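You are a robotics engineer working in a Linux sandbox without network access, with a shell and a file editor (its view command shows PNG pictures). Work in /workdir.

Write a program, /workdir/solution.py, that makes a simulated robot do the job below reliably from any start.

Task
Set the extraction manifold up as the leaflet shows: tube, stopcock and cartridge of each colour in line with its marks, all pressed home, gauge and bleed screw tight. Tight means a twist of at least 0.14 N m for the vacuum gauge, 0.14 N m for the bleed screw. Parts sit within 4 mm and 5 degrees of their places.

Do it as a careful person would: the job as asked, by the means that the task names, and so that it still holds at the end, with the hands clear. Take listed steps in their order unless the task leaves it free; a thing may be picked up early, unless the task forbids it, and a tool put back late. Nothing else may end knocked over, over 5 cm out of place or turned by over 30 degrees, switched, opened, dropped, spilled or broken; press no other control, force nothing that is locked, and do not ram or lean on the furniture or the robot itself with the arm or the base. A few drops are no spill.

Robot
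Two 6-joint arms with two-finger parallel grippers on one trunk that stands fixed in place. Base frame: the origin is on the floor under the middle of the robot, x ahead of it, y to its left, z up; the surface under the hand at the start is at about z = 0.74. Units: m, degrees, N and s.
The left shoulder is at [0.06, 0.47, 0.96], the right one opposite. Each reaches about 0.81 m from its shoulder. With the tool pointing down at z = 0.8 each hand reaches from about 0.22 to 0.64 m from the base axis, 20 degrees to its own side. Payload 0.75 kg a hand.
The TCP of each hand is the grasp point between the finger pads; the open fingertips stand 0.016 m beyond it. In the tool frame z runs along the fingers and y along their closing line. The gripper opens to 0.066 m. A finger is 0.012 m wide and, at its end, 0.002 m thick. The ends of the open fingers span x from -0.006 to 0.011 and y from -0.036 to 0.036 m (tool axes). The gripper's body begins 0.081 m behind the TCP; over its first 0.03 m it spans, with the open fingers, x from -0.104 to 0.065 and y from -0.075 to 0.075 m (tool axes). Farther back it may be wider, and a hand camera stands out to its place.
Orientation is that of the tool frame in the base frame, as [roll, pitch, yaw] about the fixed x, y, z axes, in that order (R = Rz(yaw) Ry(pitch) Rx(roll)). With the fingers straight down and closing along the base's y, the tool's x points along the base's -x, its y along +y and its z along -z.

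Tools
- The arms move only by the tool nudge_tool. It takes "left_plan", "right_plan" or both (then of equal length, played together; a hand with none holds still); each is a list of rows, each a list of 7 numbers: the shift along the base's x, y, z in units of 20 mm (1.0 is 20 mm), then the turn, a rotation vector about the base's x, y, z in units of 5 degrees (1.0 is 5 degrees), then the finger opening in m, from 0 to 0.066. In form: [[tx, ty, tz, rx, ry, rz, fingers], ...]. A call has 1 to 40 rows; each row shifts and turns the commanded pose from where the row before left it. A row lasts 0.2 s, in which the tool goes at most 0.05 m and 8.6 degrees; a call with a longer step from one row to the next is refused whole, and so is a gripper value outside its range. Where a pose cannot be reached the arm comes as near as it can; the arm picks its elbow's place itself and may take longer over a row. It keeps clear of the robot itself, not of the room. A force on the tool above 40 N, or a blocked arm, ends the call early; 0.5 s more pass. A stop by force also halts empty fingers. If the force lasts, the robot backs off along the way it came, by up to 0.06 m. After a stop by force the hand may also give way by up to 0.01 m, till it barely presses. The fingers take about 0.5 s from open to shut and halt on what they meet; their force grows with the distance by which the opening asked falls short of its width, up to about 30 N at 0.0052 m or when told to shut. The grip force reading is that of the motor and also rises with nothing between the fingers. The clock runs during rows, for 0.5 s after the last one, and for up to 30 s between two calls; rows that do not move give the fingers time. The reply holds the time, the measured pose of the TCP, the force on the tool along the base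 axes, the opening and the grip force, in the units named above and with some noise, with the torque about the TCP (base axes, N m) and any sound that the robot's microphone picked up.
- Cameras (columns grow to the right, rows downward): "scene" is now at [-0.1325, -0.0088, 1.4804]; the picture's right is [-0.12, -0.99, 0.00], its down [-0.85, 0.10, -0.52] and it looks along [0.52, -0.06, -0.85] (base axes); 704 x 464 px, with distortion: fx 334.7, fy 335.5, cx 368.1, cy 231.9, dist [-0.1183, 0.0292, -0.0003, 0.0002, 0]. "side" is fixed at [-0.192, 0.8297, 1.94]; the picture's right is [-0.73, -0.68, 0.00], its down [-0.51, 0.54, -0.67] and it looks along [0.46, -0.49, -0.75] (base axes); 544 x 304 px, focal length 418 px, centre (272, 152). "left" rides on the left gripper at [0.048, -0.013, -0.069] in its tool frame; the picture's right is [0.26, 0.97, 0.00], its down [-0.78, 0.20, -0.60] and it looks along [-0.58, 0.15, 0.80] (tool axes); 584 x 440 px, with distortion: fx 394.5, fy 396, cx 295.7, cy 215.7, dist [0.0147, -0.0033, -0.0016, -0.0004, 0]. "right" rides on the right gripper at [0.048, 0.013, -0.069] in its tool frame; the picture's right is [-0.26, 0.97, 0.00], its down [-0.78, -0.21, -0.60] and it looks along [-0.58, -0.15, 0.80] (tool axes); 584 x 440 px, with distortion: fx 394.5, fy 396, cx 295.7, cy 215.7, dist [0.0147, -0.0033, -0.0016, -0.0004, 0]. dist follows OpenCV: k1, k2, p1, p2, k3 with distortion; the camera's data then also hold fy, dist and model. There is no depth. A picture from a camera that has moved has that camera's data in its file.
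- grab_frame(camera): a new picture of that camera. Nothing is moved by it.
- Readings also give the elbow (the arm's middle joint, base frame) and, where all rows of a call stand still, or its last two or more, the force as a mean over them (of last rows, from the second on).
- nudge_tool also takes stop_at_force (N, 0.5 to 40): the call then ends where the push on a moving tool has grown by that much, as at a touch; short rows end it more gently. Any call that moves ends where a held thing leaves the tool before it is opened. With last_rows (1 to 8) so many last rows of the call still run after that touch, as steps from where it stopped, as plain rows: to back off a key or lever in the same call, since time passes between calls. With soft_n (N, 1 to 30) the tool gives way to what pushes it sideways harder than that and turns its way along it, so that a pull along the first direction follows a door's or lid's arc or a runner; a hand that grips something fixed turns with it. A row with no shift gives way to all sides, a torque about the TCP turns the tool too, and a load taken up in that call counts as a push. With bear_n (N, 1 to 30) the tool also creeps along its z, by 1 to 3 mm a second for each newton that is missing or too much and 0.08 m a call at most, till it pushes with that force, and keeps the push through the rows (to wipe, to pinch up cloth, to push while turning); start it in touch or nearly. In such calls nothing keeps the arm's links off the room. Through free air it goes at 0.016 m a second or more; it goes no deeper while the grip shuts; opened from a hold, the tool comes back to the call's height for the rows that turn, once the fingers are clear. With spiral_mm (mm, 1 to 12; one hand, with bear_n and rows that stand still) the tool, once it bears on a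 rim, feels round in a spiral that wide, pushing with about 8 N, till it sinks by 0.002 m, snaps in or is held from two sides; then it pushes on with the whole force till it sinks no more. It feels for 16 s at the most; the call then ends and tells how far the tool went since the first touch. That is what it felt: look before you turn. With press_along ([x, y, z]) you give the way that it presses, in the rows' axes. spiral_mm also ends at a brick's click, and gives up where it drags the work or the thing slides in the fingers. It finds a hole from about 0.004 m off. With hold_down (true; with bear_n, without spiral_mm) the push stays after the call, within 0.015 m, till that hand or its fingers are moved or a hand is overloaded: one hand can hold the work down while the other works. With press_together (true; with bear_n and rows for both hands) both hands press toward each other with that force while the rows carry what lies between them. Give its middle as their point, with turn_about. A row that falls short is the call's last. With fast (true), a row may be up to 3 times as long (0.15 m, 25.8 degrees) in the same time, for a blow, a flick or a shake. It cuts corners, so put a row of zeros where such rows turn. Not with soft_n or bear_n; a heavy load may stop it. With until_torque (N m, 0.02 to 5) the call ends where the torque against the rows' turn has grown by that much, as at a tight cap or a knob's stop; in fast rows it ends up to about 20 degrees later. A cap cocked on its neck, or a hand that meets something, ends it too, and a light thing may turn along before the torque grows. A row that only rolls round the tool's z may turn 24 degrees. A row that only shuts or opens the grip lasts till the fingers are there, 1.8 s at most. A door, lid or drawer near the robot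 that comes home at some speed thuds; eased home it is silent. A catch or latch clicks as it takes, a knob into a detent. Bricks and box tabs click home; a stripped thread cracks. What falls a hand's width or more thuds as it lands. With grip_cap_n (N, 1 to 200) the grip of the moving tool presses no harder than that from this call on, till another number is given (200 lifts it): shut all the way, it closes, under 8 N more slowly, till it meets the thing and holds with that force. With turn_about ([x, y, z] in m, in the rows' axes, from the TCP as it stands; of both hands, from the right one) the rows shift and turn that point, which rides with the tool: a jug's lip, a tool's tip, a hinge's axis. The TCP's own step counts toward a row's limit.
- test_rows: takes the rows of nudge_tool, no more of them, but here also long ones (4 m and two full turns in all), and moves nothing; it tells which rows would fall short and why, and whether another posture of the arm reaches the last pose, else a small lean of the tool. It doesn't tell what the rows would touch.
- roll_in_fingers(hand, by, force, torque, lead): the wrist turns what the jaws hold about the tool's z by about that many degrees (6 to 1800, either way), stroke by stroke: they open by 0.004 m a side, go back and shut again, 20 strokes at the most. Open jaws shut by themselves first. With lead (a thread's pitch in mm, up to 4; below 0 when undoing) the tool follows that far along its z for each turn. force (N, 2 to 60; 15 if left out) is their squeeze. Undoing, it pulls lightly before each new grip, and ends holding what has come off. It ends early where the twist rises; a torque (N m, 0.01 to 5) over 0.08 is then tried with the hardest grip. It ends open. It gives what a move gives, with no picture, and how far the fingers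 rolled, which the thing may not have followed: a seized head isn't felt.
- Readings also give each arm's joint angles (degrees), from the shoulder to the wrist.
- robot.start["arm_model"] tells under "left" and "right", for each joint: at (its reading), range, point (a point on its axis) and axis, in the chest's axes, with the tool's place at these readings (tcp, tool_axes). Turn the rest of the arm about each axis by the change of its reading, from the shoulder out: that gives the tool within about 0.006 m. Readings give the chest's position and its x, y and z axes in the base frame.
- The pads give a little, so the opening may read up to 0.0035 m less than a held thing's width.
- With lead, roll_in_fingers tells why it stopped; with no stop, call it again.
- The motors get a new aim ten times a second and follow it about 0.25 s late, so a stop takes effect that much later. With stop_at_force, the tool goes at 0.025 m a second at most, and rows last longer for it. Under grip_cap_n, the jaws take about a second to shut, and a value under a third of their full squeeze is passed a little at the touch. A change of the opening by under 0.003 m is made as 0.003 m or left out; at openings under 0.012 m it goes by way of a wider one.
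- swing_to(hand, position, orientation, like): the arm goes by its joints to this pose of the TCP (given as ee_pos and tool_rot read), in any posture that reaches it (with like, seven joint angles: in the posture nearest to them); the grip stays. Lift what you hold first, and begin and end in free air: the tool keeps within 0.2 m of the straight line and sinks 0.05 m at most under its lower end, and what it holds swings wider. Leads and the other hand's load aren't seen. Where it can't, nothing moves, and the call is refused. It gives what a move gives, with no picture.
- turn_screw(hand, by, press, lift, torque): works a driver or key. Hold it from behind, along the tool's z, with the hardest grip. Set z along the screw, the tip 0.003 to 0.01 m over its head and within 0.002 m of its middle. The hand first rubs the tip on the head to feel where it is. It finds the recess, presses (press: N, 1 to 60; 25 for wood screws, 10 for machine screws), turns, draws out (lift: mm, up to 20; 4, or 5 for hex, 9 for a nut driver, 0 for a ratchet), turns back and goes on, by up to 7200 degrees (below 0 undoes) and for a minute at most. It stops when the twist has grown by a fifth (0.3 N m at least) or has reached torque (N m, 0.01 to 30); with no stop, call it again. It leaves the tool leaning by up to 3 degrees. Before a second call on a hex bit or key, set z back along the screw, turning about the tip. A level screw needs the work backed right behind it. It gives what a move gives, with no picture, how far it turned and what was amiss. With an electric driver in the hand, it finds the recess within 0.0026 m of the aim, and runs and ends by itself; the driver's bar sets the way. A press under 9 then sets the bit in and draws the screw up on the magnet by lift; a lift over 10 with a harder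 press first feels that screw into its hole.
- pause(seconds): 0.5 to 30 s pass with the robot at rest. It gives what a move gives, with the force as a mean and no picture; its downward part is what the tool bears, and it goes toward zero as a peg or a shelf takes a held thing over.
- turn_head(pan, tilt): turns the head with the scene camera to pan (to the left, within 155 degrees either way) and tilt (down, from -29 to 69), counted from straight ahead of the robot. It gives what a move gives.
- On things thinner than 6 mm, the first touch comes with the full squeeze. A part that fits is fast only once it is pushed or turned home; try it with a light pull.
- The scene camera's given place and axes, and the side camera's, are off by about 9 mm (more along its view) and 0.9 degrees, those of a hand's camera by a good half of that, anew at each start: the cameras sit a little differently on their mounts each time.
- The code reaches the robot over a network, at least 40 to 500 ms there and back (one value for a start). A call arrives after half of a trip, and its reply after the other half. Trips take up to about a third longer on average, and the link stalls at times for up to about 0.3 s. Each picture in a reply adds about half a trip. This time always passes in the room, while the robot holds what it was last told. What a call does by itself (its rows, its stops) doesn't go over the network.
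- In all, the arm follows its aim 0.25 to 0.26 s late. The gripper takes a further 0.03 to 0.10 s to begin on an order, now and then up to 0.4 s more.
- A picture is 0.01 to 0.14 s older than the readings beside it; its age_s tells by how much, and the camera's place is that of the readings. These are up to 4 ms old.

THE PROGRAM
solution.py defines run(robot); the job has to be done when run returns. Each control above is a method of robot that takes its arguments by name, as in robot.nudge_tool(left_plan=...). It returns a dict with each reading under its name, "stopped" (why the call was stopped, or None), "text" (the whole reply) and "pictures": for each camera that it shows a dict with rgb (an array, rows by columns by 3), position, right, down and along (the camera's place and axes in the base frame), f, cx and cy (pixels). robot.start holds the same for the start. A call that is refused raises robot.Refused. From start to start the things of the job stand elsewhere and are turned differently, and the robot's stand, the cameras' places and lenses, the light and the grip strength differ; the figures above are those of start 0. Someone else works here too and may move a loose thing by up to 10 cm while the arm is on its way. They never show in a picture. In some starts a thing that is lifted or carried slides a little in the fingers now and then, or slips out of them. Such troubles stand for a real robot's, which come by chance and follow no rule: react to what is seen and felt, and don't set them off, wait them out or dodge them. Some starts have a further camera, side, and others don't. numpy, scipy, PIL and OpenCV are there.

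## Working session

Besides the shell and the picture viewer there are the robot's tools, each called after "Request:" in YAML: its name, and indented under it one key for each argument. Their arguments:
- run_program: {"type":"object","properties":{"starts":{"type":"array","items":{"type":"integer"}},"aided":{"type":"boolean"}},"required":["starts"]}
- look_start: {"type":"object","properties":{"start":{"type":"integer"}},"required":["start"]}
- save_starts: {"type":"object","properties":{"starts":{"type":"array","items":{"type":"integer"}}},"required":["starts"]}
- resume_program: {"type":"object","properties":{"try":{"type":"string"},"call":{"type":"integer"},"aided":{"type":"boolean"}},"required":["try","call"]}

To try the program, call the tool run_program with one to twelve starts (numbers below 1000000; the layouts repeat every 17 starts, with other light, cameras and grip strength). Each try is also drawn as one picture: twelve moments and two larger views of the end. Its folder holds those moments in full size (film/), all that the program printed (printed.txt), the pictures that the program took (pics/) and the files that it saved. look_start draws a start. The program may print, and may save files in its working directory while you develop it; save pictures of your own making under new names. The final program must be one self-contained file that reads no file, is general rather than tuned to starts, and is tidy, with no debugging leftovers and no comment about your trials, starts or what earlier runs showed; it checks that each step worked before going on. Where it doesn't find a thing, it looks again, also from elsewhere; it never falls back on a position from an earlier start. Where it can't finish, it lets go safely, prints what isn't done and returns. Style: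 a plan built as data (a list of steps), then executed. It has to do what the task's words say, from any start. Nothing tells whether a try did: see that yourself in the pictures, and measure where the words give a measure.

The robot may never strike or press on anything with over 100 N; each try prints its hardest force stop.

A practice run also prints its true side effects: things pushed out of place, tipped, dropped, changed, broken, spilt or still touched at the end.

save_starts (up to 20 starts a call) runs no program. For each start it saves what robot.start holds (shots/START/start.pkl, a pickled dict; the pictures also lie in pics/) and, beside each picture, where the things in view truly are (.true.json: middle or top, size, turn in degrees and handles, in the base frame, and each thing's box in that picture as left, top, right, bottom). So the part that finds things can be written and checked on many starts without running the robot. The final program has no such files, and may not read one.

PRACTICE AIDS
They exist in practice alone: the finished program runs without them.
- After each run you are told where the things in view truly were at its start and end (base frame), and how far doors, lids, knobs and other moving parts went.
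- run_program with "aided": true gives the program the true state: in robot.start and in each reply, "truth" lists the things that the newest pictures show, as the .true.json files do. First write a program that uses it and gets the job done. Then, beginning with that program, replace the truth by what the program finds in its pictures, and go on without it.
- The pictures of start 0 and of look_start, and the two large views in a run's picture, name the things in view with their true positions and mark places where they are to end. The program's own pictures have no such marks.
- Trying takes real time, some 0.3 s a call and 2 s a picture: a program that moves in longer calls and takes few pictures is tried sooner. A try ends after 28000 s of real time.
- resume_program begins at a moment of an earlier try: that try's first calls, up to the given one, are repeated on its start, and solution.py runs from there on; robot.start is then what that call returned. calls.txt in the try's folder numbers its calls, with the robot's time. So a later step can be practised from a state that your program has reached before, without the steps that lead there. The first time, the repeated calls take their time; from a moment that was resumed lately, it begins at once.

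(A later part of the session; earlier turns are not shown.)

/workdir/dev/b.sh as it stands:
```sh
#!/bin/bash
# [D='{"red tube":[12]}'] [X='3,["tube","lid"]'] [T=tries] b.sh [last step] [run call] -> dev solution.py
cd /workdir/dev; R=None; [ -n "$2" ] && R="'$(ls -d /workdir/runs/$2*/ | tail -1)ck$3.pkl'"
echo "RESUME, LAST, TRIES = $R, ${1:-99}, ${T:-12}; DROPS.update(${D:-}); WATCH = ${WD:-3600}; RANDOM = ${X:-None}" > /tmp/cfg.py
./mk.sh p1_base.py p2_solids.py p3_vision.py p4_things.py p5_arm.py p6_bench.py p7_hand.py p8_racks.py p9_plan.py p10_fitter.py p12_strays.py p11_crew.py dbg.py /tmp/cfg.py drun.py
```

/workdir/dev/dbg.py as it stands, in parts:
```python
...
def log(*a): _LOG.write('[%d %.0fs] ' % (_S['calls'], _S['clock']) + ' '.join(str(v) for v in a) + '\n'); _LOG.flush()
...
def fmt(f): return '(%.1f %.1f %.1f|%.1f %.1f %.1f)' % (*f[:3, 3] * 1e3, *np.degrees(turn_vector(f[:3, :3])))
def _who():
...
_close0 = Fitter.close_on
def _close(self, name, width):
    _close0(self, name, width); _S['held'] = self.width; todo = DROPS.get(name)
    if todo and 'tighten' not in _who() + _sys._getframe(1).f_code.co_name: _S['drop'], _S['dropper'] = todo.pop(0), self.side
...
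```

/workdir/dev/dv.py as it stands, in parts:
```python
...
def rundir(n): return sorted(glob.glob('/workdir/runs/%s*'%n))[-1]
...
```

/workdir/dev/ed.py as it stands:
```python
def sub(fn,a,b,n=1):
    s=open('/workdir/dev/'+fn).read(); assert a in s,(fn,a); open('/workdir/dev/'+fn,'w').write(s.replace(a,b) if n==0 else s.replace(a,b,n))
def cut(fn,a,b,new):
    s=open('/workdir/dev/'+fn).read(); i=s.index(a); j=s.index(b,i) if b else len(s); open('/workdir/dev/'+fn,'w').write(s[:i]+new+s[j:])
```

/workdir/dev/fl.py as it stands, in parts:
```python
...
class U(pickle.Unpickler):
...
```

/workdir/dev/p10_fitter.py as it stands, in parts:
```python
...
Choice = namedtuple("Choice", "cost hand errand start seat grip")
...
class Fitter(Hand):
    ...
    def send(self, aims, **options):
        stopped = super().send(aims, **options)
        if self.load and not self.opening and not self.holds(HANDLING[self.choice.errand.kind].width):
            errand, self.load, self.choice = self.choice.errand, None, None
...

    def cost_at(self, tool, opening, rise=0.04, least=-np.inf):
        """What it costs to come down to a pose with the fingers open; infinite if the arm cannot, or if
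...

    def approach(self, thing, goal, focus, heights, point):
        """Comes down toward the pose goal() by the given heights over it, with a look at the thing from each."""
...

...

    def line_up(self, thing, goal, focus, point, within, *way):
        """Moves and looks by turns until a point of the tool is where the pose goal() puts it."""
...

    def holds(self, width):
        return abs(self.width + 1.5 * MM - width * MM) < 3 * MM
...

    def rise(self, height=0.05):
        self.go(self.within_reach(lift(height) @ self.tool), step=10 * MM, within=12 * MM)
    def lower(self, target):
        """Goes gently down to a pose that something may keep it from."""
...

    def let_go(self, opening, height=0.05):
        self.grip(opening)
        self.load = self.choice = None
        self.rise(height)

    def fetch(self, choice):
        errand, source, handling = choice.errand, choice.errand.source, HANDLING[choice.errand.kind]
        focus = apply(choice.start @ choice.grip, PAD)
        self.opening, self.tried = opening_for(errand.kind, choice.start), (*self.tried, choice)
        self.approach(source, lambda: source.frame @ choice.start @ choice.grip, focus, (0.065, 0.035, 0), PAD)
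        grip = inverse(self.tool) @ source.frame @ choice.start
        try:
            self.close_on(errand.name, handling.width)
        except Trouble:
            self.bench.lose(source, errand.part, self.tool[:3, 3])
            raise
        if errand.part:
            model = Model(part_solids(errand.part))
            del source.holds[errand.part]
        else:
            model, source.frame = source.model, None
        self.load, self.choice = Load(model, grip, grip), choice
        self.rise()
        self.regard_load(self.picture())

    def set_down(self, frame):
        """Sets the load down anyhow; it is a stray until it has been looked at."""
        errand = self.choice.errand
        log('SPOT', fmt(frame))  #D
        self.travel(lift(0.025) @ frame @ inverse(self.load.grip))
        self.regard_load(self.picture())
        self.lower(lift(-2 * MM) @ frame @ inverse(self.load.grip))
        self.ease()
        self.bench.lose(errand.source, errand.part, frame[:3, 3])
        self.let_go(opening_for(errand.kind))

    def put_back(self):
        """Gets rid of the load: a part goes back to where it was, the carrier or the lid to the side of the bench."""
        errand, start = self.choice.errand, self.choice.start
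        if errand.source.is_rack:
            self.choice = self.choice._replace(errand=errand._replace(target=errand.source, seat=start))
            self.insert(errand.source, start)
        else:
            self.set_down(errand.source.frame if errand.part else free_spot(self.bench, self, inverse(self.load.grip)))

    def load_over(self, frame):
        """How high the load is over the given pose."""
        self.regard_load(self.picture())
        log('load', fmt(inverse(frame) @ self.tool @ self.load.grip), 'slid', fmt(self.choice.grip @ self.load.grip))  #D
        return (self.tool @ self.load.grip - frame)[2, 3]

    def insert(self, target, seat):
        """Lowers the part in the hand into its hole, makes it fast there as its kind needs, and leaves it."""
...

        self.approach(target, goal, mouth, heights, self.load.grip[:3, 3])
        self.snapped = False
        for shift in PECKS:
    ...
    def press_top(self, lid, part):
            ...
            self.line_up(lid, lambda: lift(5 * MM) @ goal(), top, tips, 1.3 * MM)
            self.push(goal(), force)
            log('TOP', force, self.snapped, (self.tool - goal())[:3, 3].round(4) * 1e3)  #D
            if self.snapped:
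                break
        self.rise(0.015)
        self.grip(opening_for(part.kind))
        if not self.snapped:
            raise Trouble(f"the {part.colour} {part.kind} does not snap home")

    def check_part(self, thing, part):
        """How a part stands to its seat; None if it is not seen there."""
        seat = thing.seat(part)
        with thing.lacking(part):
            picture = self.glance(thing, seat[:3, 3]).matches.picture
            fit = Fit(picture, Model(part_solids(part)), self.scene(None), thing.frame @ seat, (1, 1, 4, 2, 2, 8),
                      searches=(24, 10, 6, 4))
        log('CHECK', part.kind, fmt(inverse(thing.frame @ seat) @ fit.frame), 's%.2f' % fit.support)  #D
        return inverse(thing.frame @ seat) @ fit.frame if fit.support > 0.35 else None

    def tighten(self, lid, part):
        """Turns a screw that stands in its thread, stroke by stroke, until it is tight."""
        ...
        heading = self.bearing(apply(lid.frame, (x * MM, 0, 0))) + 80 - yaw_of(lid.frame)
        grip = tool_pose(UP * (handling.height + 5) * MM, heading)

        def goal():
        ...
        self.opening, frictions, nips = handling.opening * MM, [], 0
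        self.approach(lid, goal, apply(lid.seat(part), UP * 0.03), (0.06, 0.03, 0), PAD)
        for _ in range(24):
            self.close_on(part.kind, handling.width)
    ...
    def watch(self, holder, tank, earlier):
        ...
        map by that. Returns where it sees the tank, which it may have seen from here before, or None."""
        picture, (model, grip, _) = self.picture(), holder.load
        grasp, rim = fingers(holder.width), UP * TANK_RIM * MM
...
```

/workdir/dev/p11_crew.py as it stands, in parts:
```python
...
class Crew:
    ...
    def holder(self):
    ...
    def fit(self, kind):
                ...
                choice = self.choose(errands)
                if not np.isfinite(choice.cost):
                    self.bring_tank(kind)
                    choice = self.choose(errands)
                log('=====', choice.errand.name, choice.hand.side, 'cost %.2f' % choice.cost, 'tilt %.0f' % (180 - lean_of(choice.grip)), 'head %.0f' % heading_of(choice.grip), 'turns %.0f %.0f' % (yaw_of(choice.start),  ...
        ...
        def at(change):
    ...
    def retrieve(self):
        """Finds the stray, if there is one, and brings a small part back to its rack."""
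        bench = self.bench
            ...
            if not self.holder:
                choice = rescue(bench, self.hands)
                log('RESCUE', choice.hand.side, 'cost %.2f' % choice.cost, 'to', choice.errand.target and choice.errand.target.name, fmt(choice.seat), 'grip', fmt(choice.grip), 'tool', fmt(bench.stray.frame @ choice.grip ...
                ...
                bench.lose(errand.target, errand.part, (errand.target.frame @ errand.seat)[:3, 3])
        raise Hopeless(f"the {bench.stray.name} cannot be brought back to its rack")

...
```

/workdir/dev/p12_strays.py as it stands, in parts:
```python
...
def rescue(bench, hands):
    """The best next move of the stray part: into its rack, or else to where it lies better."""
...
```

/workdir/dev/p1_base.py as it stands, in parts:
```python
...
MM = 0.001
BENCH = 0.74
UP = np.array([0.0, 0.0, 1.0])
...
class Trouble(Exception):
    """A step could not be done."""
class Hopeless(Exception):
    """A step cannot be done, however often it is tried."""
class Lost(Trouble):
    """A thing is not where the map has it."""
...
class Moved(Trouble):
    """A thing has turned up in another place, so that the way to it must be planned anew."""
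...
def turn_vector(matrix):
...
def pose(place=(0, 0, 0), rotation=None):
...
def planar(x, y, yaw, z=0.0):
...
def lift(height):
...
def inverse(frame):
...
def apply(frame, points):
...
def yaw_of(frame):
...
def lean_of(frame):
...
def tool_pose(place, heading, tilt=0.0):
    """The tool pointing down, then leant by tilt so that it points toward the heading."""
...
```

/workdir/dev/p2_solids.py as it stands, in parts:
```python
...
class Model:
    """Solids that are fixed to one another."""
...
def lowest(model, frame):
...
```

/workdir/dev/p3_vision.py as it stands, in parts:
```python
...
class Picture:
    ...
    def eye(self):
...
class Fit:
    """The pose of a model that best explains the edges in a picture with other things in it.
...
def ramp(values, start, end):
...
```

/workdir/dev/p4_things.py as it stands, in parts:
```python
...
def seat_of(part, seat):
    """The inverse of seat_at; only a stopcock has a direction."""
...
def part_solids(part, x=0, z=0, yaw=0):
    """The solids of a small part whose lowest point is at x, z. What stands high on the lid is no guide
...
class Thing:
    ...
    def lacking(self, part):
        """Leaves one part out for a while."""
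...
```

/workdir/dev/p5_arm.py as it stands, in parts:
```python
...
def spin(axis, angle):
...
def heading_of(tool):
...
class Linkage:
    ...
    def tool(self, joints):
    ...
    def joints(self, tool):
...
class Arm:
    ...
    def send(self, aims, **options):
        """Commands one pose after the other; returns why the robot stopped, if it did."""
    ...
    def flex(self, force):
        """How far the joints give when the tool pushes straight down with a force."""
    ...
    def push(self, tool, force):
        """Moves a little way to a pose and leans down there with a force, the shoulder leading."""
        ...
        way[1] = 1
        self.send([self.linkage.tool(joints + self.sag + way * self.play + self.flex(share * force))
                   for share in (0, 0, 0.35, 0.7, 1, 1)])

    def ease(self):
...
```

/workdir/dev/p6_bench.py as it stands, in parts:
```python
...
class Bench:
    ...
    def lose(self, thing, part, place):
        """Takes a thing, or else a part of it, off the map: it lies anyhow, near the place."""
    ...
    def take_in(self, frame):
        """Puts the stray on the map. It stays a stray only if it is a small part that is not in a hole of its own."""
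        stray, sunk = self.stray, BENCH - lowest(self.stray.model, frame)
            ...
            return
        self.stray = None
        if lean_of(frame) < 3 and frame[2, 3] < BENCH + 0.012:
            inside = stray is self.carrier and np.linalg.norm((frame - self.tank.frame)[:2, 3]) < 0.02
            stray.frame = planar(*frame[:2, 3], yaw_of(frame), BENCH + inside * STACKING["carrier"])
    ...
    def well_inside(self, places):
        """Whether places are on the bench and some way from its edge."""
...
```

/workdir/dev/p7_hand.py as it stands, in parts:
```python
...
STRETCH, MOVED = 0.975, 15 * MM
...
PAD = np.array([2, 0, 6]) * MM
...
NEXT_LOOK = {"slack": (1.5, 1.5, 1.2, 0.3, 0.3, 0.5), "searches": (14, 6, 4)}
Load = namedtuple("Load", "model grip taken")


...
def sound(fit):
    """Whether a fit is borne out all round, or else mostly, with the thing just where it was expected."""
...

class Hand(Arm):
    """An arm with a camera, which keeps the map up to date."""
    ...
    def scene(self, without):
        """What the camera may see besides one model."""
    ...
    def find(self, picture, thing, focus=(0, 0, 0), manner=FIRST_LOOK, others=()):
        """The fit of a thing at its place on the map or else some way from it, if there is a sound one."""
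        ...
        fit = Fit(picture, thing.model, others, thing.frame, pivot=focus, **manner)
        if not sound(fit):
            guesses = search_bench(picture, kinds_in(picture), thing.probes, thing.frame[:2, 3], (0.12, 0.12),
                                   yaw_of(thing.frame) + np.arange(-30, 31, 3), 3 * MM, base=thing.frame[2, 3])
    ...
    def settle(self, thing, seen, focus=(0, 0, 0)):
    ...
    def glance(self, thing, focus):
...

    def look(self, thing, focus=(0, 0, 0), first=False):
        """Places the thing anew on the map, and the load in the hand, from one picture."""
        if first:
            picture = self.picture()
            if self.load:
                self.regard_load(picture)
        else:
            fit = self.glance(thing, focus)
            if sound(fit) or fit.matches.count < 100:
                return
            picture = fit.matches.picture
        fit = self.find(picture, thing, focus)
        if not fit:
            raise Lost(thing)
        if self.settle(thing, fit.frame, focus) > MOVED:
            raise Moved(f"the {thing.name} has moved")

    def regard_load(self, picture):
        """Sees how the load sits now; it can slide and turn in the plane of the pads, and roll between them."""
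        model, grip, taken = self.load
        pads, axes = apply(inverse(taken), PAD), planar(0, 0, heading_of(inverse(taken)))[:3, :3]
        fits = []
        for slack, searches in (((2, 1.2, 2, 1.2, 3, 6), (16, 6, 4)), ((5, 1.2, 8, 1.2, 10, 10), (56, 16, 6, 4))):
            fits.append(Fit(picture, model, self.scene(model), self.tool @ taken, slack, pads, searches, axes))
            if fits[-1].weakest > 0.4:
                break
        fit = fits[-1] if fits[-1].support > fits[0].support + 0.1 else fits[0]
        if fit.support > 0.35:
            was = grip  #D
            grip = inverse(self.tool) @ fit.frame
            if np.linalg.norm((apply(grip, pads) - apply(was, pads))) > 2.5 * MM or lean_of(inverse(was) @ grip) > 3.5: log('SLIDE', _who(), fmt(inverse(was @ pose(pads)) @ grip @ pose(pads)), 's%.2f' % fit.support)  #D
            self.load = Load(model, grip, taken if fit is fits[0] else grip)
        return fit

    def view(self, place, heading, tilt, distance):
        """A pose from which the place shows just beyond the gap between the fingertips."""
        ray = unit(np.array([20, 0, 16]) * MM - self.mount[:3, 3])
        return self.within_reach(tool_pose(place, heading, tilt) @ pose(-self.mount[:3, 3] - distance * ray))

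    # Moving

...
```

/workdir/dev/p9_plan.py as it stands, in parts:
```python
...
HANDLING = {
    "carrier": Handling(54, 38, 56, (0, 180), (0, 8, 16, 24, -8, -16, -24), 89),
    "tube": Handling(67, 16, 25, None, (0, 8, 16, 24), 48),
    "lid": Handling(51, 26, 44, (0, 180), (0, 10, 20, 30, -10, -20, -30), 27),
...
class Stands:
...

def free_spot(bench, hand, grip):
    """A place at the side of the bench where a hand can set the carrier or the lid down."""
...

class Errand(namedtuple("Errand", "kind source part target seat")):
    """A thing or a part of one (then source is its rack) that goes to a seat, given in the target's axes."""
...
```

```bash
cd /workdir/dev; grep -h 'regard_load<fetch<retrieve' ../runs/04[67]*/log.txt | sed -E 's/.* (s[0-9.]+) (w[0-9.]+) .* (n[0-9]+) .*/\1 \2 \3/' | sort | head -8 | tr '\n' ';'; echo
mkdir -p bak13; cp p*.py dbg.py drun.py bak13/
cat > /tmp/e.py <<'E'
from ed import *
# --- hands
sub('p7_hand.py','''Load = namedtuple("Load", "model grip taken")
''','''# The same for a load that has kept its place in the fingers, and for one that has slid.
HELD = {"slack": (2, 1.2, 2, 1.2, 3, 6), "searches": (16, 6, 4)}
SLID = {"slack": (5, 1.2, 8, 1.2, 10, 10), "searches": (56, 16, 6, 4)}
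# The angles by which a kind of part may have spun round its own axis unnoticed.
SPINS = {"stopcock": (-22, 22, -45, 45, -68, 68)}
# A thing in the hand: its pose in the tool's axes, as last seen and as it was taken.
Load = namedtuple("Load", "model grip taken spins", defaults=[()])
''')
sub('p7_hand.py','''class Hand(Arm):''','''def likeliest(fits):
    """The first of the fits, unless another is clearly better."""
    return max(fits, key=lambda fit: fit.support + 0.1 * (fit is fits[0]))


class Hand(Arm):''')
sub('p7_hand.py','''        if not sound(fit):
            guesses''','''        if thing is self.bench.stray:
            return fit if sound(fit) or fit.weakest > 0.55 else None
        if not sound(fit):
            guesses''')
cut('p7_hand.py','    def look(self','    def view(self','''    def look(self, thing, focus=(0, 0, 0), first=False):
        """Places the thing anew on the map, and the load in the hand, from one picture, which it returns."""
        if first:
            picture = self.picture()
            if self.load:
                self.regard_load(picture)
        else:
            fit = self.glance(thing, focus)
            picture = fit.matches.picture
            if sound(fit) or fit.matches.count < 100:
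                return picture
        fit = self.find(picture, thing, focus)
        if not fit:
            raise Lost(thing)
        if self.settle(thing, fit.frame, focus) > MOVED:
            raise Moved(f"the {thing.name} has moved")
        picture.frame = self.tool @ self.mount
        return picture

    def regard_load(self, picture):
        """Sees how the load sits now; it can slide and turn in the plane of the pads, and roll between them.
        Tells whether it was made out."""
        model, grip, taken, spins = self.load

        def fit_at(guess, manner):
            return Fit(picture, model, self.scene(model), self.tool @ guess, pivot=apply(inverse(guess), PAD),
                       axes=spin(2, np.radians(heading_of(inverse(guess)))), **manner)

        fits = [fit_at(taken, HELD)]
        if fits[0].weakest < 0.4:
            fits.append(fit_at(taken, SLID))
        if max(fit.weakest for fit in fits) < 0.22:
            fits += [fit_at(taken @ planar(0, 0, angle), HELD) for angle in spins]
        fit = likeliest(fits)
        if fit.support > 0.35:
            was, pads = grip, apply(inverse(taken), PAD)  #D
            grip = inverse(self.tool) @ fit.frame
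            if np.linalg.norm((apply(grip, pads) - apply(was, pads))) > 2.5 * MM or np.linalg.norm(turn_vector((inverse(was) @ grip)[:3, :3])) > 0.07: log('SLIDE', _who(), fmt(inverse(was @ pose(pads)) @ grip @ pose(pads)), 's%.2f' % fit.support)  #D
            self.load = Load(model, grip, taken if fit is fits[0] else grip, spins)
        return fit.support > 0.35

    def stance(self, picture, thing, part, slack):
        """How a part stands to its seat on a thing; None if it is not seen there."""
        seat = thing.frame @ thing.seat(part)
        with thing.lacking(part):
            fit = likeliest([Fit(picture, Model(part_solids(part)), self.scene(None), seat @ planar(0, 0, angle), slack,
                                 searches=(24, 10, 6, 4)) for angle in (0, *SPINS.get(part.kind, ()))])
        log('CHECK', thing.name, part.kind, fmt(inverse(seat) @ fit.frame), 's%.2f' % fit.support)  #D
        return inverse(seat) @ fit.frame if fit.support > 0.35 else None

''')
# --- fitter
sub('p10_fitter.py','''not self.holds(HANDLING[self.choice.errand.kind].width):''','''self.leeway(HANDLING[self.choice.errand.kind].width) < -3:''')
cut('p10_fitter.py','    def approach(self','    def line_up(self','''    def sight(self, thing, hover, focus):
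        """Goes to where a thing shows well near a pose, and looks at it; returns the picture."""
        self.travel(self.vantage(hover, apply(thing.frame, focus))[0])
        return self.look(thing, focus, first=True)

    def descend(self, thing, goal, focus, heights, point, within=1.3 * MM):
        """Comes down toward the pose goal() by three heights over it, with a look at the thing from the last two."""
        over = self.vantage(lift(heights[0]) @ goal(), apply(thing.frame, focus))[1]
        self.line_up(thing, lambda: lift(heights[1]) @ goal(), focus, point, 4 * MM, over)
        self.line_up(thing, lambda: lift(heights[2]) @ goal(), focus, point, within)

''')
cut('p10_fitter.py','    def holds(self','    def rise(self','''    def leeway(self, width):
        """By how many mm the fingers stand wider than they should round a thing of some width."""
        return self.width / MM + 1.5 - width

    def close_on(self, name, width, leeway=3):
        opening = self.opening
        self.grip(0)
        if not -3 < self.leeway(width) < leeway:
            self.grip(opening)
            raise Trouble(f"the {name} is not between the fingers")

''')
cut('p10_fitter.py','    def fetch(self','    def set_down(self','''    def fetch(self, choice):
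        errand, source, start = choice.errand, choice.errand.source, choice.start
        focus, astray = apply(start @ choice.grip, PAD), source is self.bench.stray
        if not np.isfinite(choice.cost):
            raise Trouble(f"no hand reaches both the {errand.name} and its seat")

        def goal():
            return source.frame @ start @ choice.grip

        self.opening, self.tried = opening_for(errand.kind, start), (*self.tried, choice)
        picture = self.sight(source, lift(0.065) @ goal(), focus)
        if source.is_rack:
            start = self.askew(picture, source, errand.part) @ start
        self.descend(source, goal, focus, (0.065, 0.035, 0), PAD, (2 if astray else 1.3) * MM)
        grip = inverse(self.tool) @ source.frame @ start
        try:
            self.close_on(errand.name, HANDLING[errand.kind].width, 6.5 if astray else 3)
        except Trouble:
            self.bench.lose(source, errand.part, self.tool[:3, 3])
            raise
        if errand.part:
            model = Model(part_solids(errand.part))
            del source.holds[errand.part]
        else:
            model, source.frame = source.model, None
        self.load, self.choice = Load(model, grip, grip, SPINS.get(errand.kind, ())), choice
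        self.rise()
        if not self.regard_load(self.picture()) and astray:
            self.put_back()
            raise Trouble(f"the {errand.name} does not sit well in the fingers")

    def askew(self, picture, rack, part):
        """The change, in its rack's axes, by which a part leans or is turned there, if that is to be seen."""
        seat, off = rack.seat(part), self.stance(picture, rack, part, (1, 1, 2, 4, 4, 8))
        if off is None:
            return np.eye(4)
        if abs(yaw_of(off)) > 10:
            rack.holds[part] = seat_of(part, seat @ planar(0, 0, yaw_of(off)))
            raise Moved(f"the {part.colour} {part.kind} has turned")
        leans = np.linalg.norm(apply(off, UP * HANDLING[part.kind].height * MM)[:2]) > 1.5 * MM
        return seat @ off @ inverse(seat) if leans or abs(yaw_of(off)) > 4 else np.eye(4)

''')
sub('p10_fitter.py','''        self.approach(target, goal, mouth, heights, self.load.grip[:3, 3])
''','''        self.sight(target, lift(heights[0]) @ goal(), mouth)
        self.descend(target, goal, mouth, heights, self.load.grip[:3, 3])
''')
sub('p10_fitter.py','''            self.push(goal(), force)
            log('TOP', force, self.snapped, (self.tool - goal())[:3, 3].round(4) * 1e3)  #D
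            if self.snapped:
                break
        self.rise(0.015)
        self.grip(opening_for(part.kind))
        if not self.snapped:
            raise Trouble(f"the {part.colour} {part.kind} does not snap home")
''','''            stopped = self.push(goal(), force)
            log('TOP', force, self.snapped, (self.tool - goal())[:3, 3].round(4) * 1e3)  #D
            if self.snapped or stopped:
                break
        self.rise(0.015)
        self.grip(opening_for(part.kind))
        if not self.snapped:
            off = self.check_part(lid, part)
            if off is None or off[2, 3] > 2.5 * MM:
                self.bench.lose(lid, part, apply(lid.frame, top))
                raise Trouble(f"the {part.colour} {part.kind} does not go home")
''')
cut('p10_fitter.py','    def check_part(self','    def tighten(self','''    def check_part(self, thing, part):
        """How a part that has been left stands to its seat; None if it is not seen there."""
        place = thing.seat(part)[:3, 3]
        with thing.lacking(part):
            picture = self.glance(thing, place).matches.picture
        return self.stance(picture, thing, part, (1, 1, 4, 2, 2, 8))

''')
sub('p10_fitter.py','''        self.approach(lid, goal, apply(lid.seat(part), UP * 0.03), (0.06, 0.03, 0), PAD)
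''','''        self.sight(lid, lift(0.06) @ goal(), focus)
        self.descend(lid, goal, focus, (0.06, 0.03, 0), PAD)
''')
sub('p10_fitter.py','''        grip = tool_pose(UP * (handling.height + 5) * MM, heading)
''','''        grip, focus = tool_pose(UP * (handling.height + 5) * MM, heading), apply(lid.seat(part), UP * 0.03)
''')
sub('p10_fitter.py','''picture, (model, grip, _) = self.picture(), holder.load''','''picture, (model, grip, *_) = self.picture(), holder.load''')
sub('p5_arm.py','''        self.send([self.linkage.tool(joints + self.sag + way * self.play + self.flex(share * force))
                   for share in (0, 0, 0.35, 0.7, 1, 1)])''','''        return self.send([self.linkage.tool(joints + self.sag + way * self.play + self.flex(share * force))
                          for share in (0, 0, 0.35, 0.7, 1, 1)])''')
sub('p11_crew.py','''                if not np.isfinite(choice.cost):
                    raise Trouble(f"no hand reaches both the {choice.errand.name} and its seat")
''','')
sub('dbg.py','''def _close(self, name, width):
    _close0(self, name, width);''','''def _close(self, name, *a):
    _close0(self, name, *a);''')
E
PYTHONPATH=. python /tmp/e.py; grep -n 'approach\|\.holds(' p*.py; ./b.sh; echo built
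```

```text
s0.45 w0.45 n6;s0.54 w0.24 n65;s0.54 w0.41 n81;s0.56 w0.41 n45;s0.69 w0.41 n66;s0.73 w0.55 n89;s0.76 w0.76 n32;s0.78 w0.47 n79;
built
```

```bash
cd /workdir/dev; cat > fin.sh <<'E'
#!/bin/bash
# clean build -> /workdir/solution.py
cd /workdir/dev; python - <<'P'
parts='p1_base p2_solids p3_vision p4_things p5_arm p6_bench p7_hand p8_racks p9_plan p10_fitter p12_strays p11_crew p13_run'.split()
text='\n\n\n'.join(''.join(l for l in open(p+'.py') if not l.rstrip().endswith('#D')).strip('\n') for p in parts)+'\n'
open('/workdir/solution.py','w').write(text)
P
python -m py_compile /workdir/solution.py; python names.py /workdir/solution.py; wc -l /workdir/solution.py; grep -nE '\b(log|truth|rel|fmt|checkpoint)\(' /workdir/solution.py | grep -v 'np.log'
E
chmod +x fin.sh; cat names.py; ./fin.sh; time python t60.py 2>&1 | tail -5
```

```text
import sys,dis,builtins,types
src=open(sys.argv[1]).read(); code=compile(src,'s','exec'); defined=set(dir(builtins)); used={}
def walk(c,top):
    for i in dis.get_instructions(c):
        if i.opname=='STORE_GLOBAL' or i.opname=='STORE_NAME': defined.add(i.argval)
        if i.opname in('LOAD_GLOBAL','LOAD_NAME'): used.setdefault(i.argval,i.positions.lineno)
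    for k in c.co_consts:
        if isinstance(k,types.CodeType): walk(k,False)
walk(code,True)
bad={k:v for k,v in used.items() if k not in defined}
if bad: print('UNDEFINED',bad); sys.exit(1)
2711 /workdir/solution.py
Traceback (most recent call last):
  File "/workdir/dev/t60.py", line 33, in <module>
    for s in map(int,sys.argv[2:] or range(17)): sim(s,int(sys.argv[1]))
                                                           ~~~~~~~~^^^
IndexError: list index out of range
real	0m0.588s
user	0m0.670s
sys	0m0.056s
```

Request:
run_program:
  starts: [93]

```text
start 93: the program ran to its end; ended at 1648 s after 707 calls; force stops 0; side effects: none; picture: runs/049_start93/film.png
truly, at the start (base frame, m): manifold tank middle [0.579, -0.027, 0.787], turned -70.0 degrees; tube carrier middle [0.392, 0.092, 0.782], turned 76.0 degrees; manifold lid middle [0.398, -0.257, 0.765], turned -93.0 degrees; red collection tube middle [0.533, 0.259, 0.781], turned -79.0 degrees; yellow collection tube middle [0.512, 0.368, 0.781], turned -79.0 degrees; green collection tube middle [0.54, 0.223, 0.781], turned -79.0 degrees; blue collection tube middle [0.519, 0.332, 0.781], turned -79.0 degrees; purple collection tube middle [0.526, 0.295, 0.781], turned -79.0 degrees; red stopcock middle [0.491, -0.336, 0.766], turned -89.0 degrees; red cartridge middle [0.634, 0.292, 0.781], turned -80.0 degrees; yellow stopcock middle [0.491, -0.373, 0.766], turned -89.0 degrees; yellow cartridge middle [0.654, 0.182, 0.781], turned -80.0 degrees; green stopcock middle [0.49, -0.262, 0.766], turned -89.0 degrees; green cartridge middle [0.64, 0.255, 0.781], turned -80.0 degrees; blue stopcock middle [0.492, -0.41, 0.766], turned -89.0 degrees; blue cartridge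 middle [0.627, 0.328, 0.781], turned -80.0 degrees
truly, at the end (base frame, m): manifold tank middle [0.389, -0.014, 0.787], turned -87.0 degrees; tube carrier middle [0.39, -0.014, 0.788], turned -87.0 degrees; manifold lid middle [0.388, -0.018, 0.832], turned -87.0 degrees; red collection tube middle [0.387, 0.055, 0.787], turned -77.0 degrees; yellow collection tube middle [0.389, 0.021, 0.787], turned -73.0 degrees; green collection tube middle [0.39, -0.013, 0.787], turned -27.0 degrees; blue collection tube middle [0.392, -0.047, 0.787], turned -102.0 degrees; purple collection tube middle [0.394, -0.082, 0.787], turned -82.0 degrees; red stopcock middle [0.38, 0.055, 0.867], turned -88.0 degrees; red cartridge middle [0.384, 0.057, 0.914], turned -132.0 degrees; yellow stopcock middle [0.382, 0.021, 0.867], turned -87.0 degrees; yellow cartridge middle [0.386, 0.022, 0.914], turned -115.0 degrees; green stopcock middle [0.384, -0.013, 0.867], turned -88.0 degrees; green cartridge middle [0.388, -0.012, 0.914], turned -72.0 degrees; blue stopcock middle [0.385, -0.046, 0.867], turned -88.0 degrees; blue cartridge middle [0.39, -0.046, 0.914], turned -117.0 degrees
Done: find the things
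Done: bring the tank within reach for the carrier
Done: set the carrier into the tank
Done: bring the tank within reach for the tubes
Done: put the tubes into the carrier
Done: bring the tank within reach for the lid and its parts
Done: put the lid on
Done: screw the gauge in
Done: screw the bleed screw in
Done: press the stopcocks home
Done: press the cartridges home
Done: take the hands away
```

View /workdir/runs/049_start93/film.png

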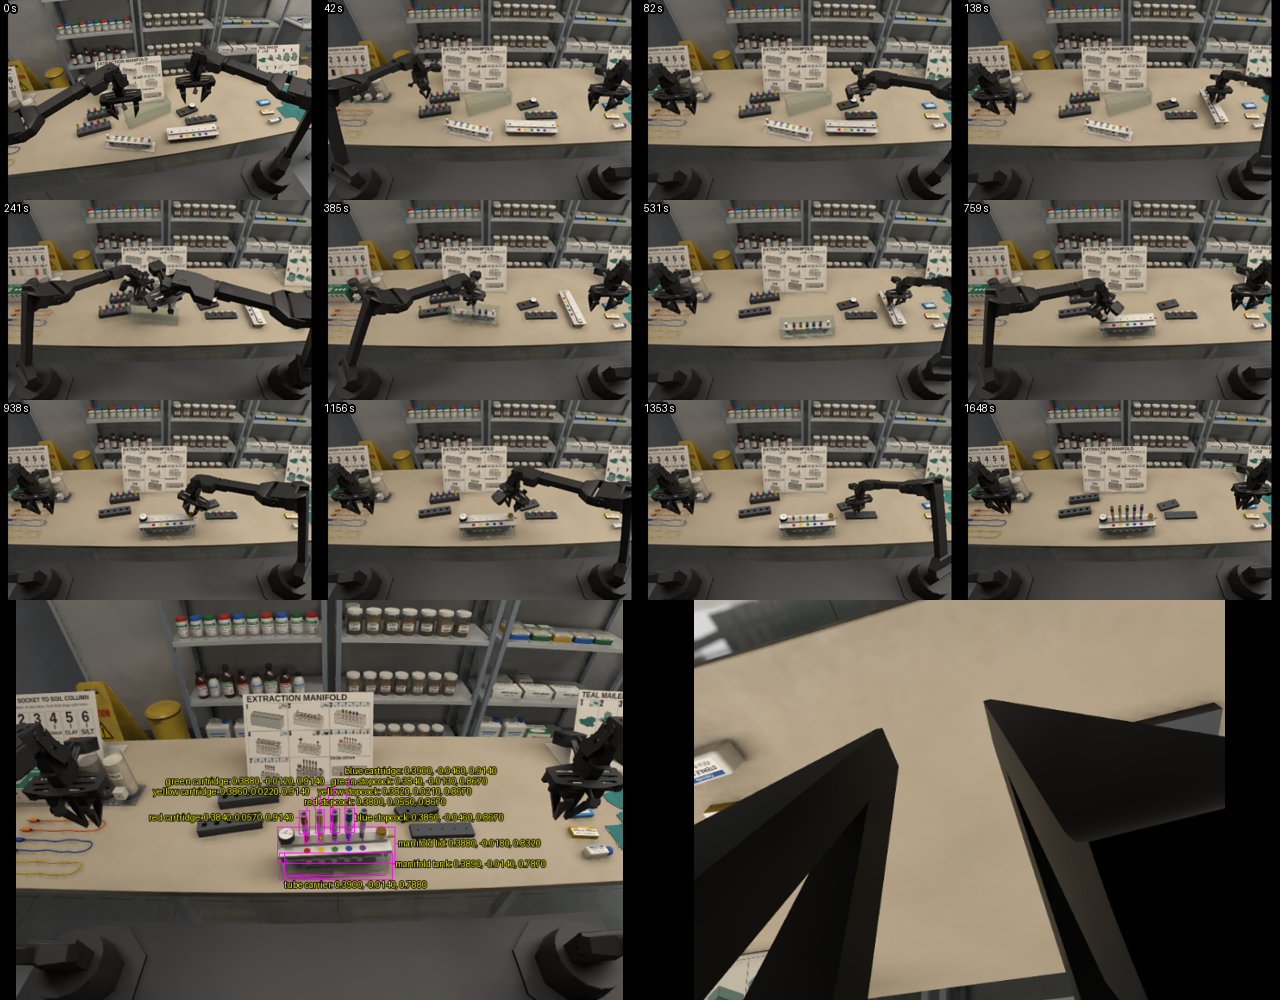

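```bash
cd /workdir; ls runs/049_start93 | head -20; cp solution.py dev/clean049.py
```

```text
calls.txt
film
film.png
pics
printed.txt
solution.py
```

```bash
cd /workdir/dev
cat > /tmp/e.py <<'E'
from ed import *
sub('p9_plan.py','''    "tube": Handling(67''','''    "carrier's edge": Handling(0, 5.3, 24, (0, 180), (0, 15, 30, -15), 0),
    "tube": Handling(67''')
cut('p9_plan.py','def free_spot(','class Errand(','''def free_spots(bench, hand, grip):
    """Rated places at the side of the bench where a hand can set the carrier or the lid down, the best first."""
    xs, ys = np.arange(0.2, 0.62, 0.02), np.sign(hand.linkage.shoulder[1]) * np.arange(0.1, 0.66, 0.02)
    yaws = np.arange(0, 360, 15)
    stands = Stands(xs[:, None], ys, yaws[:, None, None], STRETCH - 0.04)
    room = stands.room(bench.ground & ~footprints(bench.things))
    inner = np.minimum(*[np.abs(stands.place((x, 0))[1]) for x in (-0.15, 0.15)])
    costs = stands.strain(hand, lift(0.04), grip, most_roll=100) + np.where(room > 0.025, 0.1 * np.abs(ys), np.inf)
    costs = costs + 0.3 * ramp(room, 0.07, 0.025) ** 2 + ramp(inner, 0.24, 0)
    order = np.unravel_index(np.argsort(costs, None)[:np.isfinite(costs).sum()], costs.shape)
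    return [(costs[k, i, j], planar(xs[i], ys[j], yaws[k], BENCH)) for k, i, j in zip(*order)]


''')
cut('p10_fitter.py','    def set_down(','    def load_over(','''    def set_down(self, frame):
        """Sets the load down anyhow and draws the fingers back; it is a stray until it has been looked at."""
        errand = self.choice.errand
        log('SPOT', fmt(frame))  #D
        self.travel(lift(0.025) @ frame @ inverse(self.load.grip))
        self.regard_load(self.picture())
        self.lower(lift(-2 * MM) @ frame @ inverse(self.load.grip))
        self.ease()
        self.bench.lose(errand.source, errand.part, frame[:3, 3])
        self.let_go(opening_for(errand.kind), back=0.025)

    def put_back(self):
        """Gets rid of the load: a part goes back to where it was, the carrier or the lid to the side of the bench."""
        errand, start = self.choice.errand, self.choice.start
        if errand.source.is_rack:
            self.choice = self.choice._replace(errand=errand._replace(target=errand.source, seat=start))
            self.insert(errand.source, start)
        elif errand.part or not errand.target:
            self.set_down(errand.source.frame if errand.part else errand.seat)
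        else:
            spots = free_spots(self.bench, self, inverse(self.load.grip))
            if not spots:
                raise Trouble("there is no free place on the bench")
            self.set_down(spots[0][1])

''')
sub('p10_fitter.py','''    def let_go(self, opening, height=0.05):
        self.grip(opening)
        self.load = self.choice = None
''','''    def let_go(self, opening, height=0.05, back=0.0):
        self.grip(opening)
        self.load = self.choice = None
        if back:
            self.lower(self.tool @ lift(-back))
''')
sub('p6_bench.py','''        """Puts the stray on the map. It stays a stray only if it is a small part that is not in a hole of its own."""''','''        """Puts the stray on the map. It stays a stray if it is a small part that is not in a hole of its own,
        or if it lies on its side."""''')
sub('p6_bench.py','''            return
        self.stray = None
        if lean_of(frame) < 3''','''            return
        self.stray = stray if lean_of(frame) > 55 else None
        if lean_of(frame) < 3''')
open('/workdir/dev/p12_strays.py','a').write('''

# Where the carrier may be pinched when it lies on its side (mm from its middle, and over its base), and how far
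# it is still rolled when it is let go from there.
PLATES = ((15, 49.5, 28), (27, 2, 38))


def righting(bench, hands):
    """The best way to pinch the carrier by the upper edge of a plate, and to leave it so that it falls onto its base."""
    carrier, kind, choices = bench.carrier, "carrier's edge", []
    side, opening = np.sign(carrier.frame[2, 1]), opening_for(kind)
    for hand, (y, z, roll) in product(hands * (bench.stray is carrier), PLATES):
        edge = pose(np.array([0, side * y, z]) * MM, spin(0, -side * np.pi / 2))
        tipped = pose(rotation=spin(0, side * np.radians(roll)))
        tipped = lift(-lowest(carrier.model, tipped)) @ tipped
        spots = free_spots(bench, hand, held_at((0, 0, HANDLING["carrier"].height), 0, 0))[:1500:7]
        picks = [(awkward + hand.cost_at(carrier.frame @ edge @ grip, opening, least=0), edge @ grip)
                 for grip, awkward in grips_for(kind)]
        for cost, grip in sorted((pick for pick in picks if np.isfinite(pick[0])), key=lambda pick: pick[0])[:3]:
            for (spot_cost, spot), yaw in product(spots, (0, 180)):
                rest = spot @ planar(0, 0, yaw) @ tipped
                if np.isfinite(hand.strain(rest @ grip)) and bench.well_inside(apply(rest @ grip, -UP * 0.1)):
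                    total = cost + spot_cost + roll / 50 + hand.cost_at(rest @ grip, opening, least=0)
                    choices.append(Choice(total, hand, Errand(kind, carrier, None, None, rest), np.eye(4), rest, grip))
    if not choices:
        raise Hopeless(f"the {bench.stray.name} lies on its side where no hand can right it")
    return min(choices, key=lambda choice: choice.cost)
''')
sub('p11_crew.py','''choice = rescue(bench, self.hands)''','''choice = (rescue if bench.stray.holds else righting)(bench, self.hands)''')
sub('p11_crew.py','''"""Finds the stray, if there is one, and brings a small part back to its rack."""''','''"""Finds the stray, if there is one. A small part is brought back to its rack, the carrier stood up."""''')
sub('p11_crew.py','''cannot be brought back to its rack")''','''cannot be put in order")''')
E
PYTHONPATH=. python /tmp/e.py; grep -n 'free_spot\b' *.py | head; for s in 75 76; do grep -E 'CK|TROUBLE|FOUND|FORCED' ../runs/047_start$s/log.txt | cut -c1-150 | head -12; done
```

```text
clean049.py:1616:def free_spot(bench, hand, grip):
clean049.py:1926:            self.set_down(errand.source.frame if errand.part else free_spot(self.bench, self, inverse(self.load.grip)))
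t30.py:26:                t.frame=None; t.frame=free_spot(b,h,g); draw(t,(0,0,255)); o.append('ASIDE %s %s %.2f'%(t.name,h.side,c)); continue
t60.py:15:    def down(self): self.choice.errand.source.frame=free_spot(b,self,self.choice.grip); o.append('ASIDE')
[0 0s] CK 0 step 0
[37 103s] CK 37 step 1
[50 140s] CK 50 step 2
[50 140s] CK 50 step 2
[62 162s] FORCED DROP
[62 162s] TROUBLE Trouble the carrier has slipped out of the fingers @ send:1738<glide:918<_glide:2712<go:959<travel:1334<put_in_tank:2526<deliver:250
[62 162s] CK 62 step 2
[68 185s] FOUND carrier (381.1 258.1 775.7|-84.9 -74.7 55.9) lean 106 centre [0.337 0.264 0.766]
[68 185s] CK 68 step 2
[84 218s] TROUBLE Lost the carrier was not found @ look:1257<approach:1783<fetch:1824<set_aside:2459<bring_tank:2444<fit:2482
[84 218s] CK 84 step 2
[97 244s] TROUBLE Trouble the left arm was stopped: stopped in row 11 (left hand): the arm was blocked (hand on something outside); the commanded pose
[0 0s] CK 0 step 0
[37 110s] CK 37 step 1
[56 153s] FOUND lid (558.9 -540.4 740.4|-0.1 -0.0 -165.1) lean 0 centre [ 0.553 -0.534  0.777]
[69 192s] CK 69 step 2
[69 192s] CK 69 step 2
[80 210s] FORCED DROP
[80 210s] TROUBLE Trouble the carrier has slipped out of the fingers @ send:1738<glide:918<_glide:2712<go:959<travel:1334<put_in_tank:2526<deliver:250
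[80 210s] CK 80 step 2
[110 281s] FOUND carrier (383.2 98.5 772.1|-80.7 -73.5 59.3) lean 102 centre [0.338 0.103 0.766]
[110 281s] CK 110 step 2
[116 297s] TROUBLE Lost the carrier was not found @ look:1257<approach:1783<fetch:1824<set_aside:2459<bring_tank:2444<fit:2482
[116 297s] CK 116 step 2
```

```bash
cd /workdir/dev; sed -i 's/free_spot(b,self,self.choice.grip)/free_spots(b,self,self.choice.grip)[0][1]/' t60.py; cat > t82.py <<'E'
from fl import *
import time
def fmt(f): return '(%.1f %.1f %.1f|%.1f %.1f %.1f)' % (*f[:3, 3] * 1e3, *np.degrees(turn_vector(f[:3, :3])))
for name,c in (('047_start75',68),('047_start76',110)):
    crew=U(open(rundir(name)+'/ck%d.pkl'%c,'rb')).load()[0]; b=crew.bench; b.stray=b.carrier
    for h in crew.hands:
        if h.linkage.limits[4, 0] < 0: h.linkage.limits += np.radians([8, -8]); h.linkage.limits[3], h.linkage.limits[4, 0] = np.radians((-120, 120)), np.radians(10)
    f0=b.carrier.frame
    for k,yaw in enumerate((0,40,80,120,180,220,270)):
        b.carrier.frame=planar(*f0[:2,3],yaw)@pose(-f0[:3,3]*(1,1,0))@f0
        t=time.time()
        try: ch=righting(b,crew.hands)
        except Hopeless as e: print(yaw,e); continue
        h=ch.hand; a,z=b.carrier.frame@ch.grip,ch.seat@ch.grip
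        print(name[-2:],yaw,h.side,'%.2f'%ch.cost,'grip',ch.grip[:3,3].round(3)*1e3,'lean %.0f %.0f'%(180-lean_of(a),180-lean_of(z)),np.degrees(h.linkage.joints(a)).round(),np.degrees(h.linkage.joints(z)).round(),ch.seat[:2,3].round(2),'%.1fs'%(time.time()-t))
E
python t82.py
```

```text
75 0 left 0.71 grip [ -2. -21.  50.] lean 16 62 [-44.  17. 133.  30.  19.  26.] [ 23.  61.  59. -46. 103.  46.] [0.52 0.52] 0.3s
75 40 left 0.63 grip [ -2. -21.  50.] lean 16 62 [-50.  24. 118.  26.  38. -14.] [ 22.  59.  64. -55.  91.  39.] [0.56 0.5 ] 0.4s
75 80 left 0.68 grip [ -0. -21.  50.] lean 22 63 [-51.  28. 112.  34.  41. -58.] [ 22.  54.  76. -66.  77.  46.] [0.58 0.5 ] 0.5s
75 120 left 0.67 grip [ -2. -21.  50.] lean 16 62 [-41.  41.  86.   8.  68. -67.] [ 20.  45.  95. -68.  72.  48.] [0.52 0.46] 0.5s
75 180 left 0.73 grip [  3. -20.  50.] lean 22 63 [-34.  45.  78.   6.  78.  63.] [-16.  58.  67.  58.  88. -31.] [0.56 0.5 ] 0.3s
75 220 left 0.64 grip [  2. -21.  50.] lean 16 62 [-21.  35.  97. -15.  58.  46.] [-18.  56.  71.  66.  76. -34.] [0.6  0.48] 0.4s
75 270 left 0.62 grip [  2. -21.  50.] lean 16 62 [-18.  24. 120. -27.  37.  12.] [-18.  56.  71.  66.  76. -34.] [0.6  0.48] 0.4s
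76 0 left 0.64 grip [ -2. -21.  50.] lean 12 62 [-58.  33. 100.  15.  41.  27.] [ 24.  57.  67. -54.  92.  42.] [0.54 0.52] 0.5s
76 40 left 0.62 grip [ -2. -21.  50.] lean 12 62 [-60.  42.  81.  14.  58. -12.] [ 22.  59.  63. -55.  91.  38.] [0.56 0.5 ] 0.4s
76 80 left 0.66 grip [ -2. -21.  50.] lean 12 62 [-57.  54.  59.   9.  76. -44.] [ 24.  61.  60. -54.  94.  38.] [0.56 0.52] 0.5s
76 120 left 0.83 grip [  1. -21.  50.] lean 32 66 [-61.  59.  54.  31.  79. -92.] [ 25.  56.  74. -67.  80.  54.] [0.58 0.52] 0.5s
76 180 left 1.04 grip [  2. -33.   2.] lean 12 52 [-45.  47.  67.  -8.  75.  53.] [-15.  51.  81.  60.  66. -35.] [0.58 0.52] 0.2s
76 220 left 1.02 grip [  2. -33.   2.] lean 12 52 [-43.  41.  78. -13.  63.  18.] [-15.  51.  81.  60.  66. -35.] [0.58 0.52] 0.3s
76 270 left 0.63 grip [  2. -21.  50.] lean 12 62 [-40.  33.  99. -15.  42. -24.] [-14.  51.  81.  69.  71. -38.] [0.58 0.52] 0.5s
```

```bash
cd /workdir/dev; WD=1200 T=6 ./b.sh 3 047_start76 80 && echo ok
```

```text
ok
```

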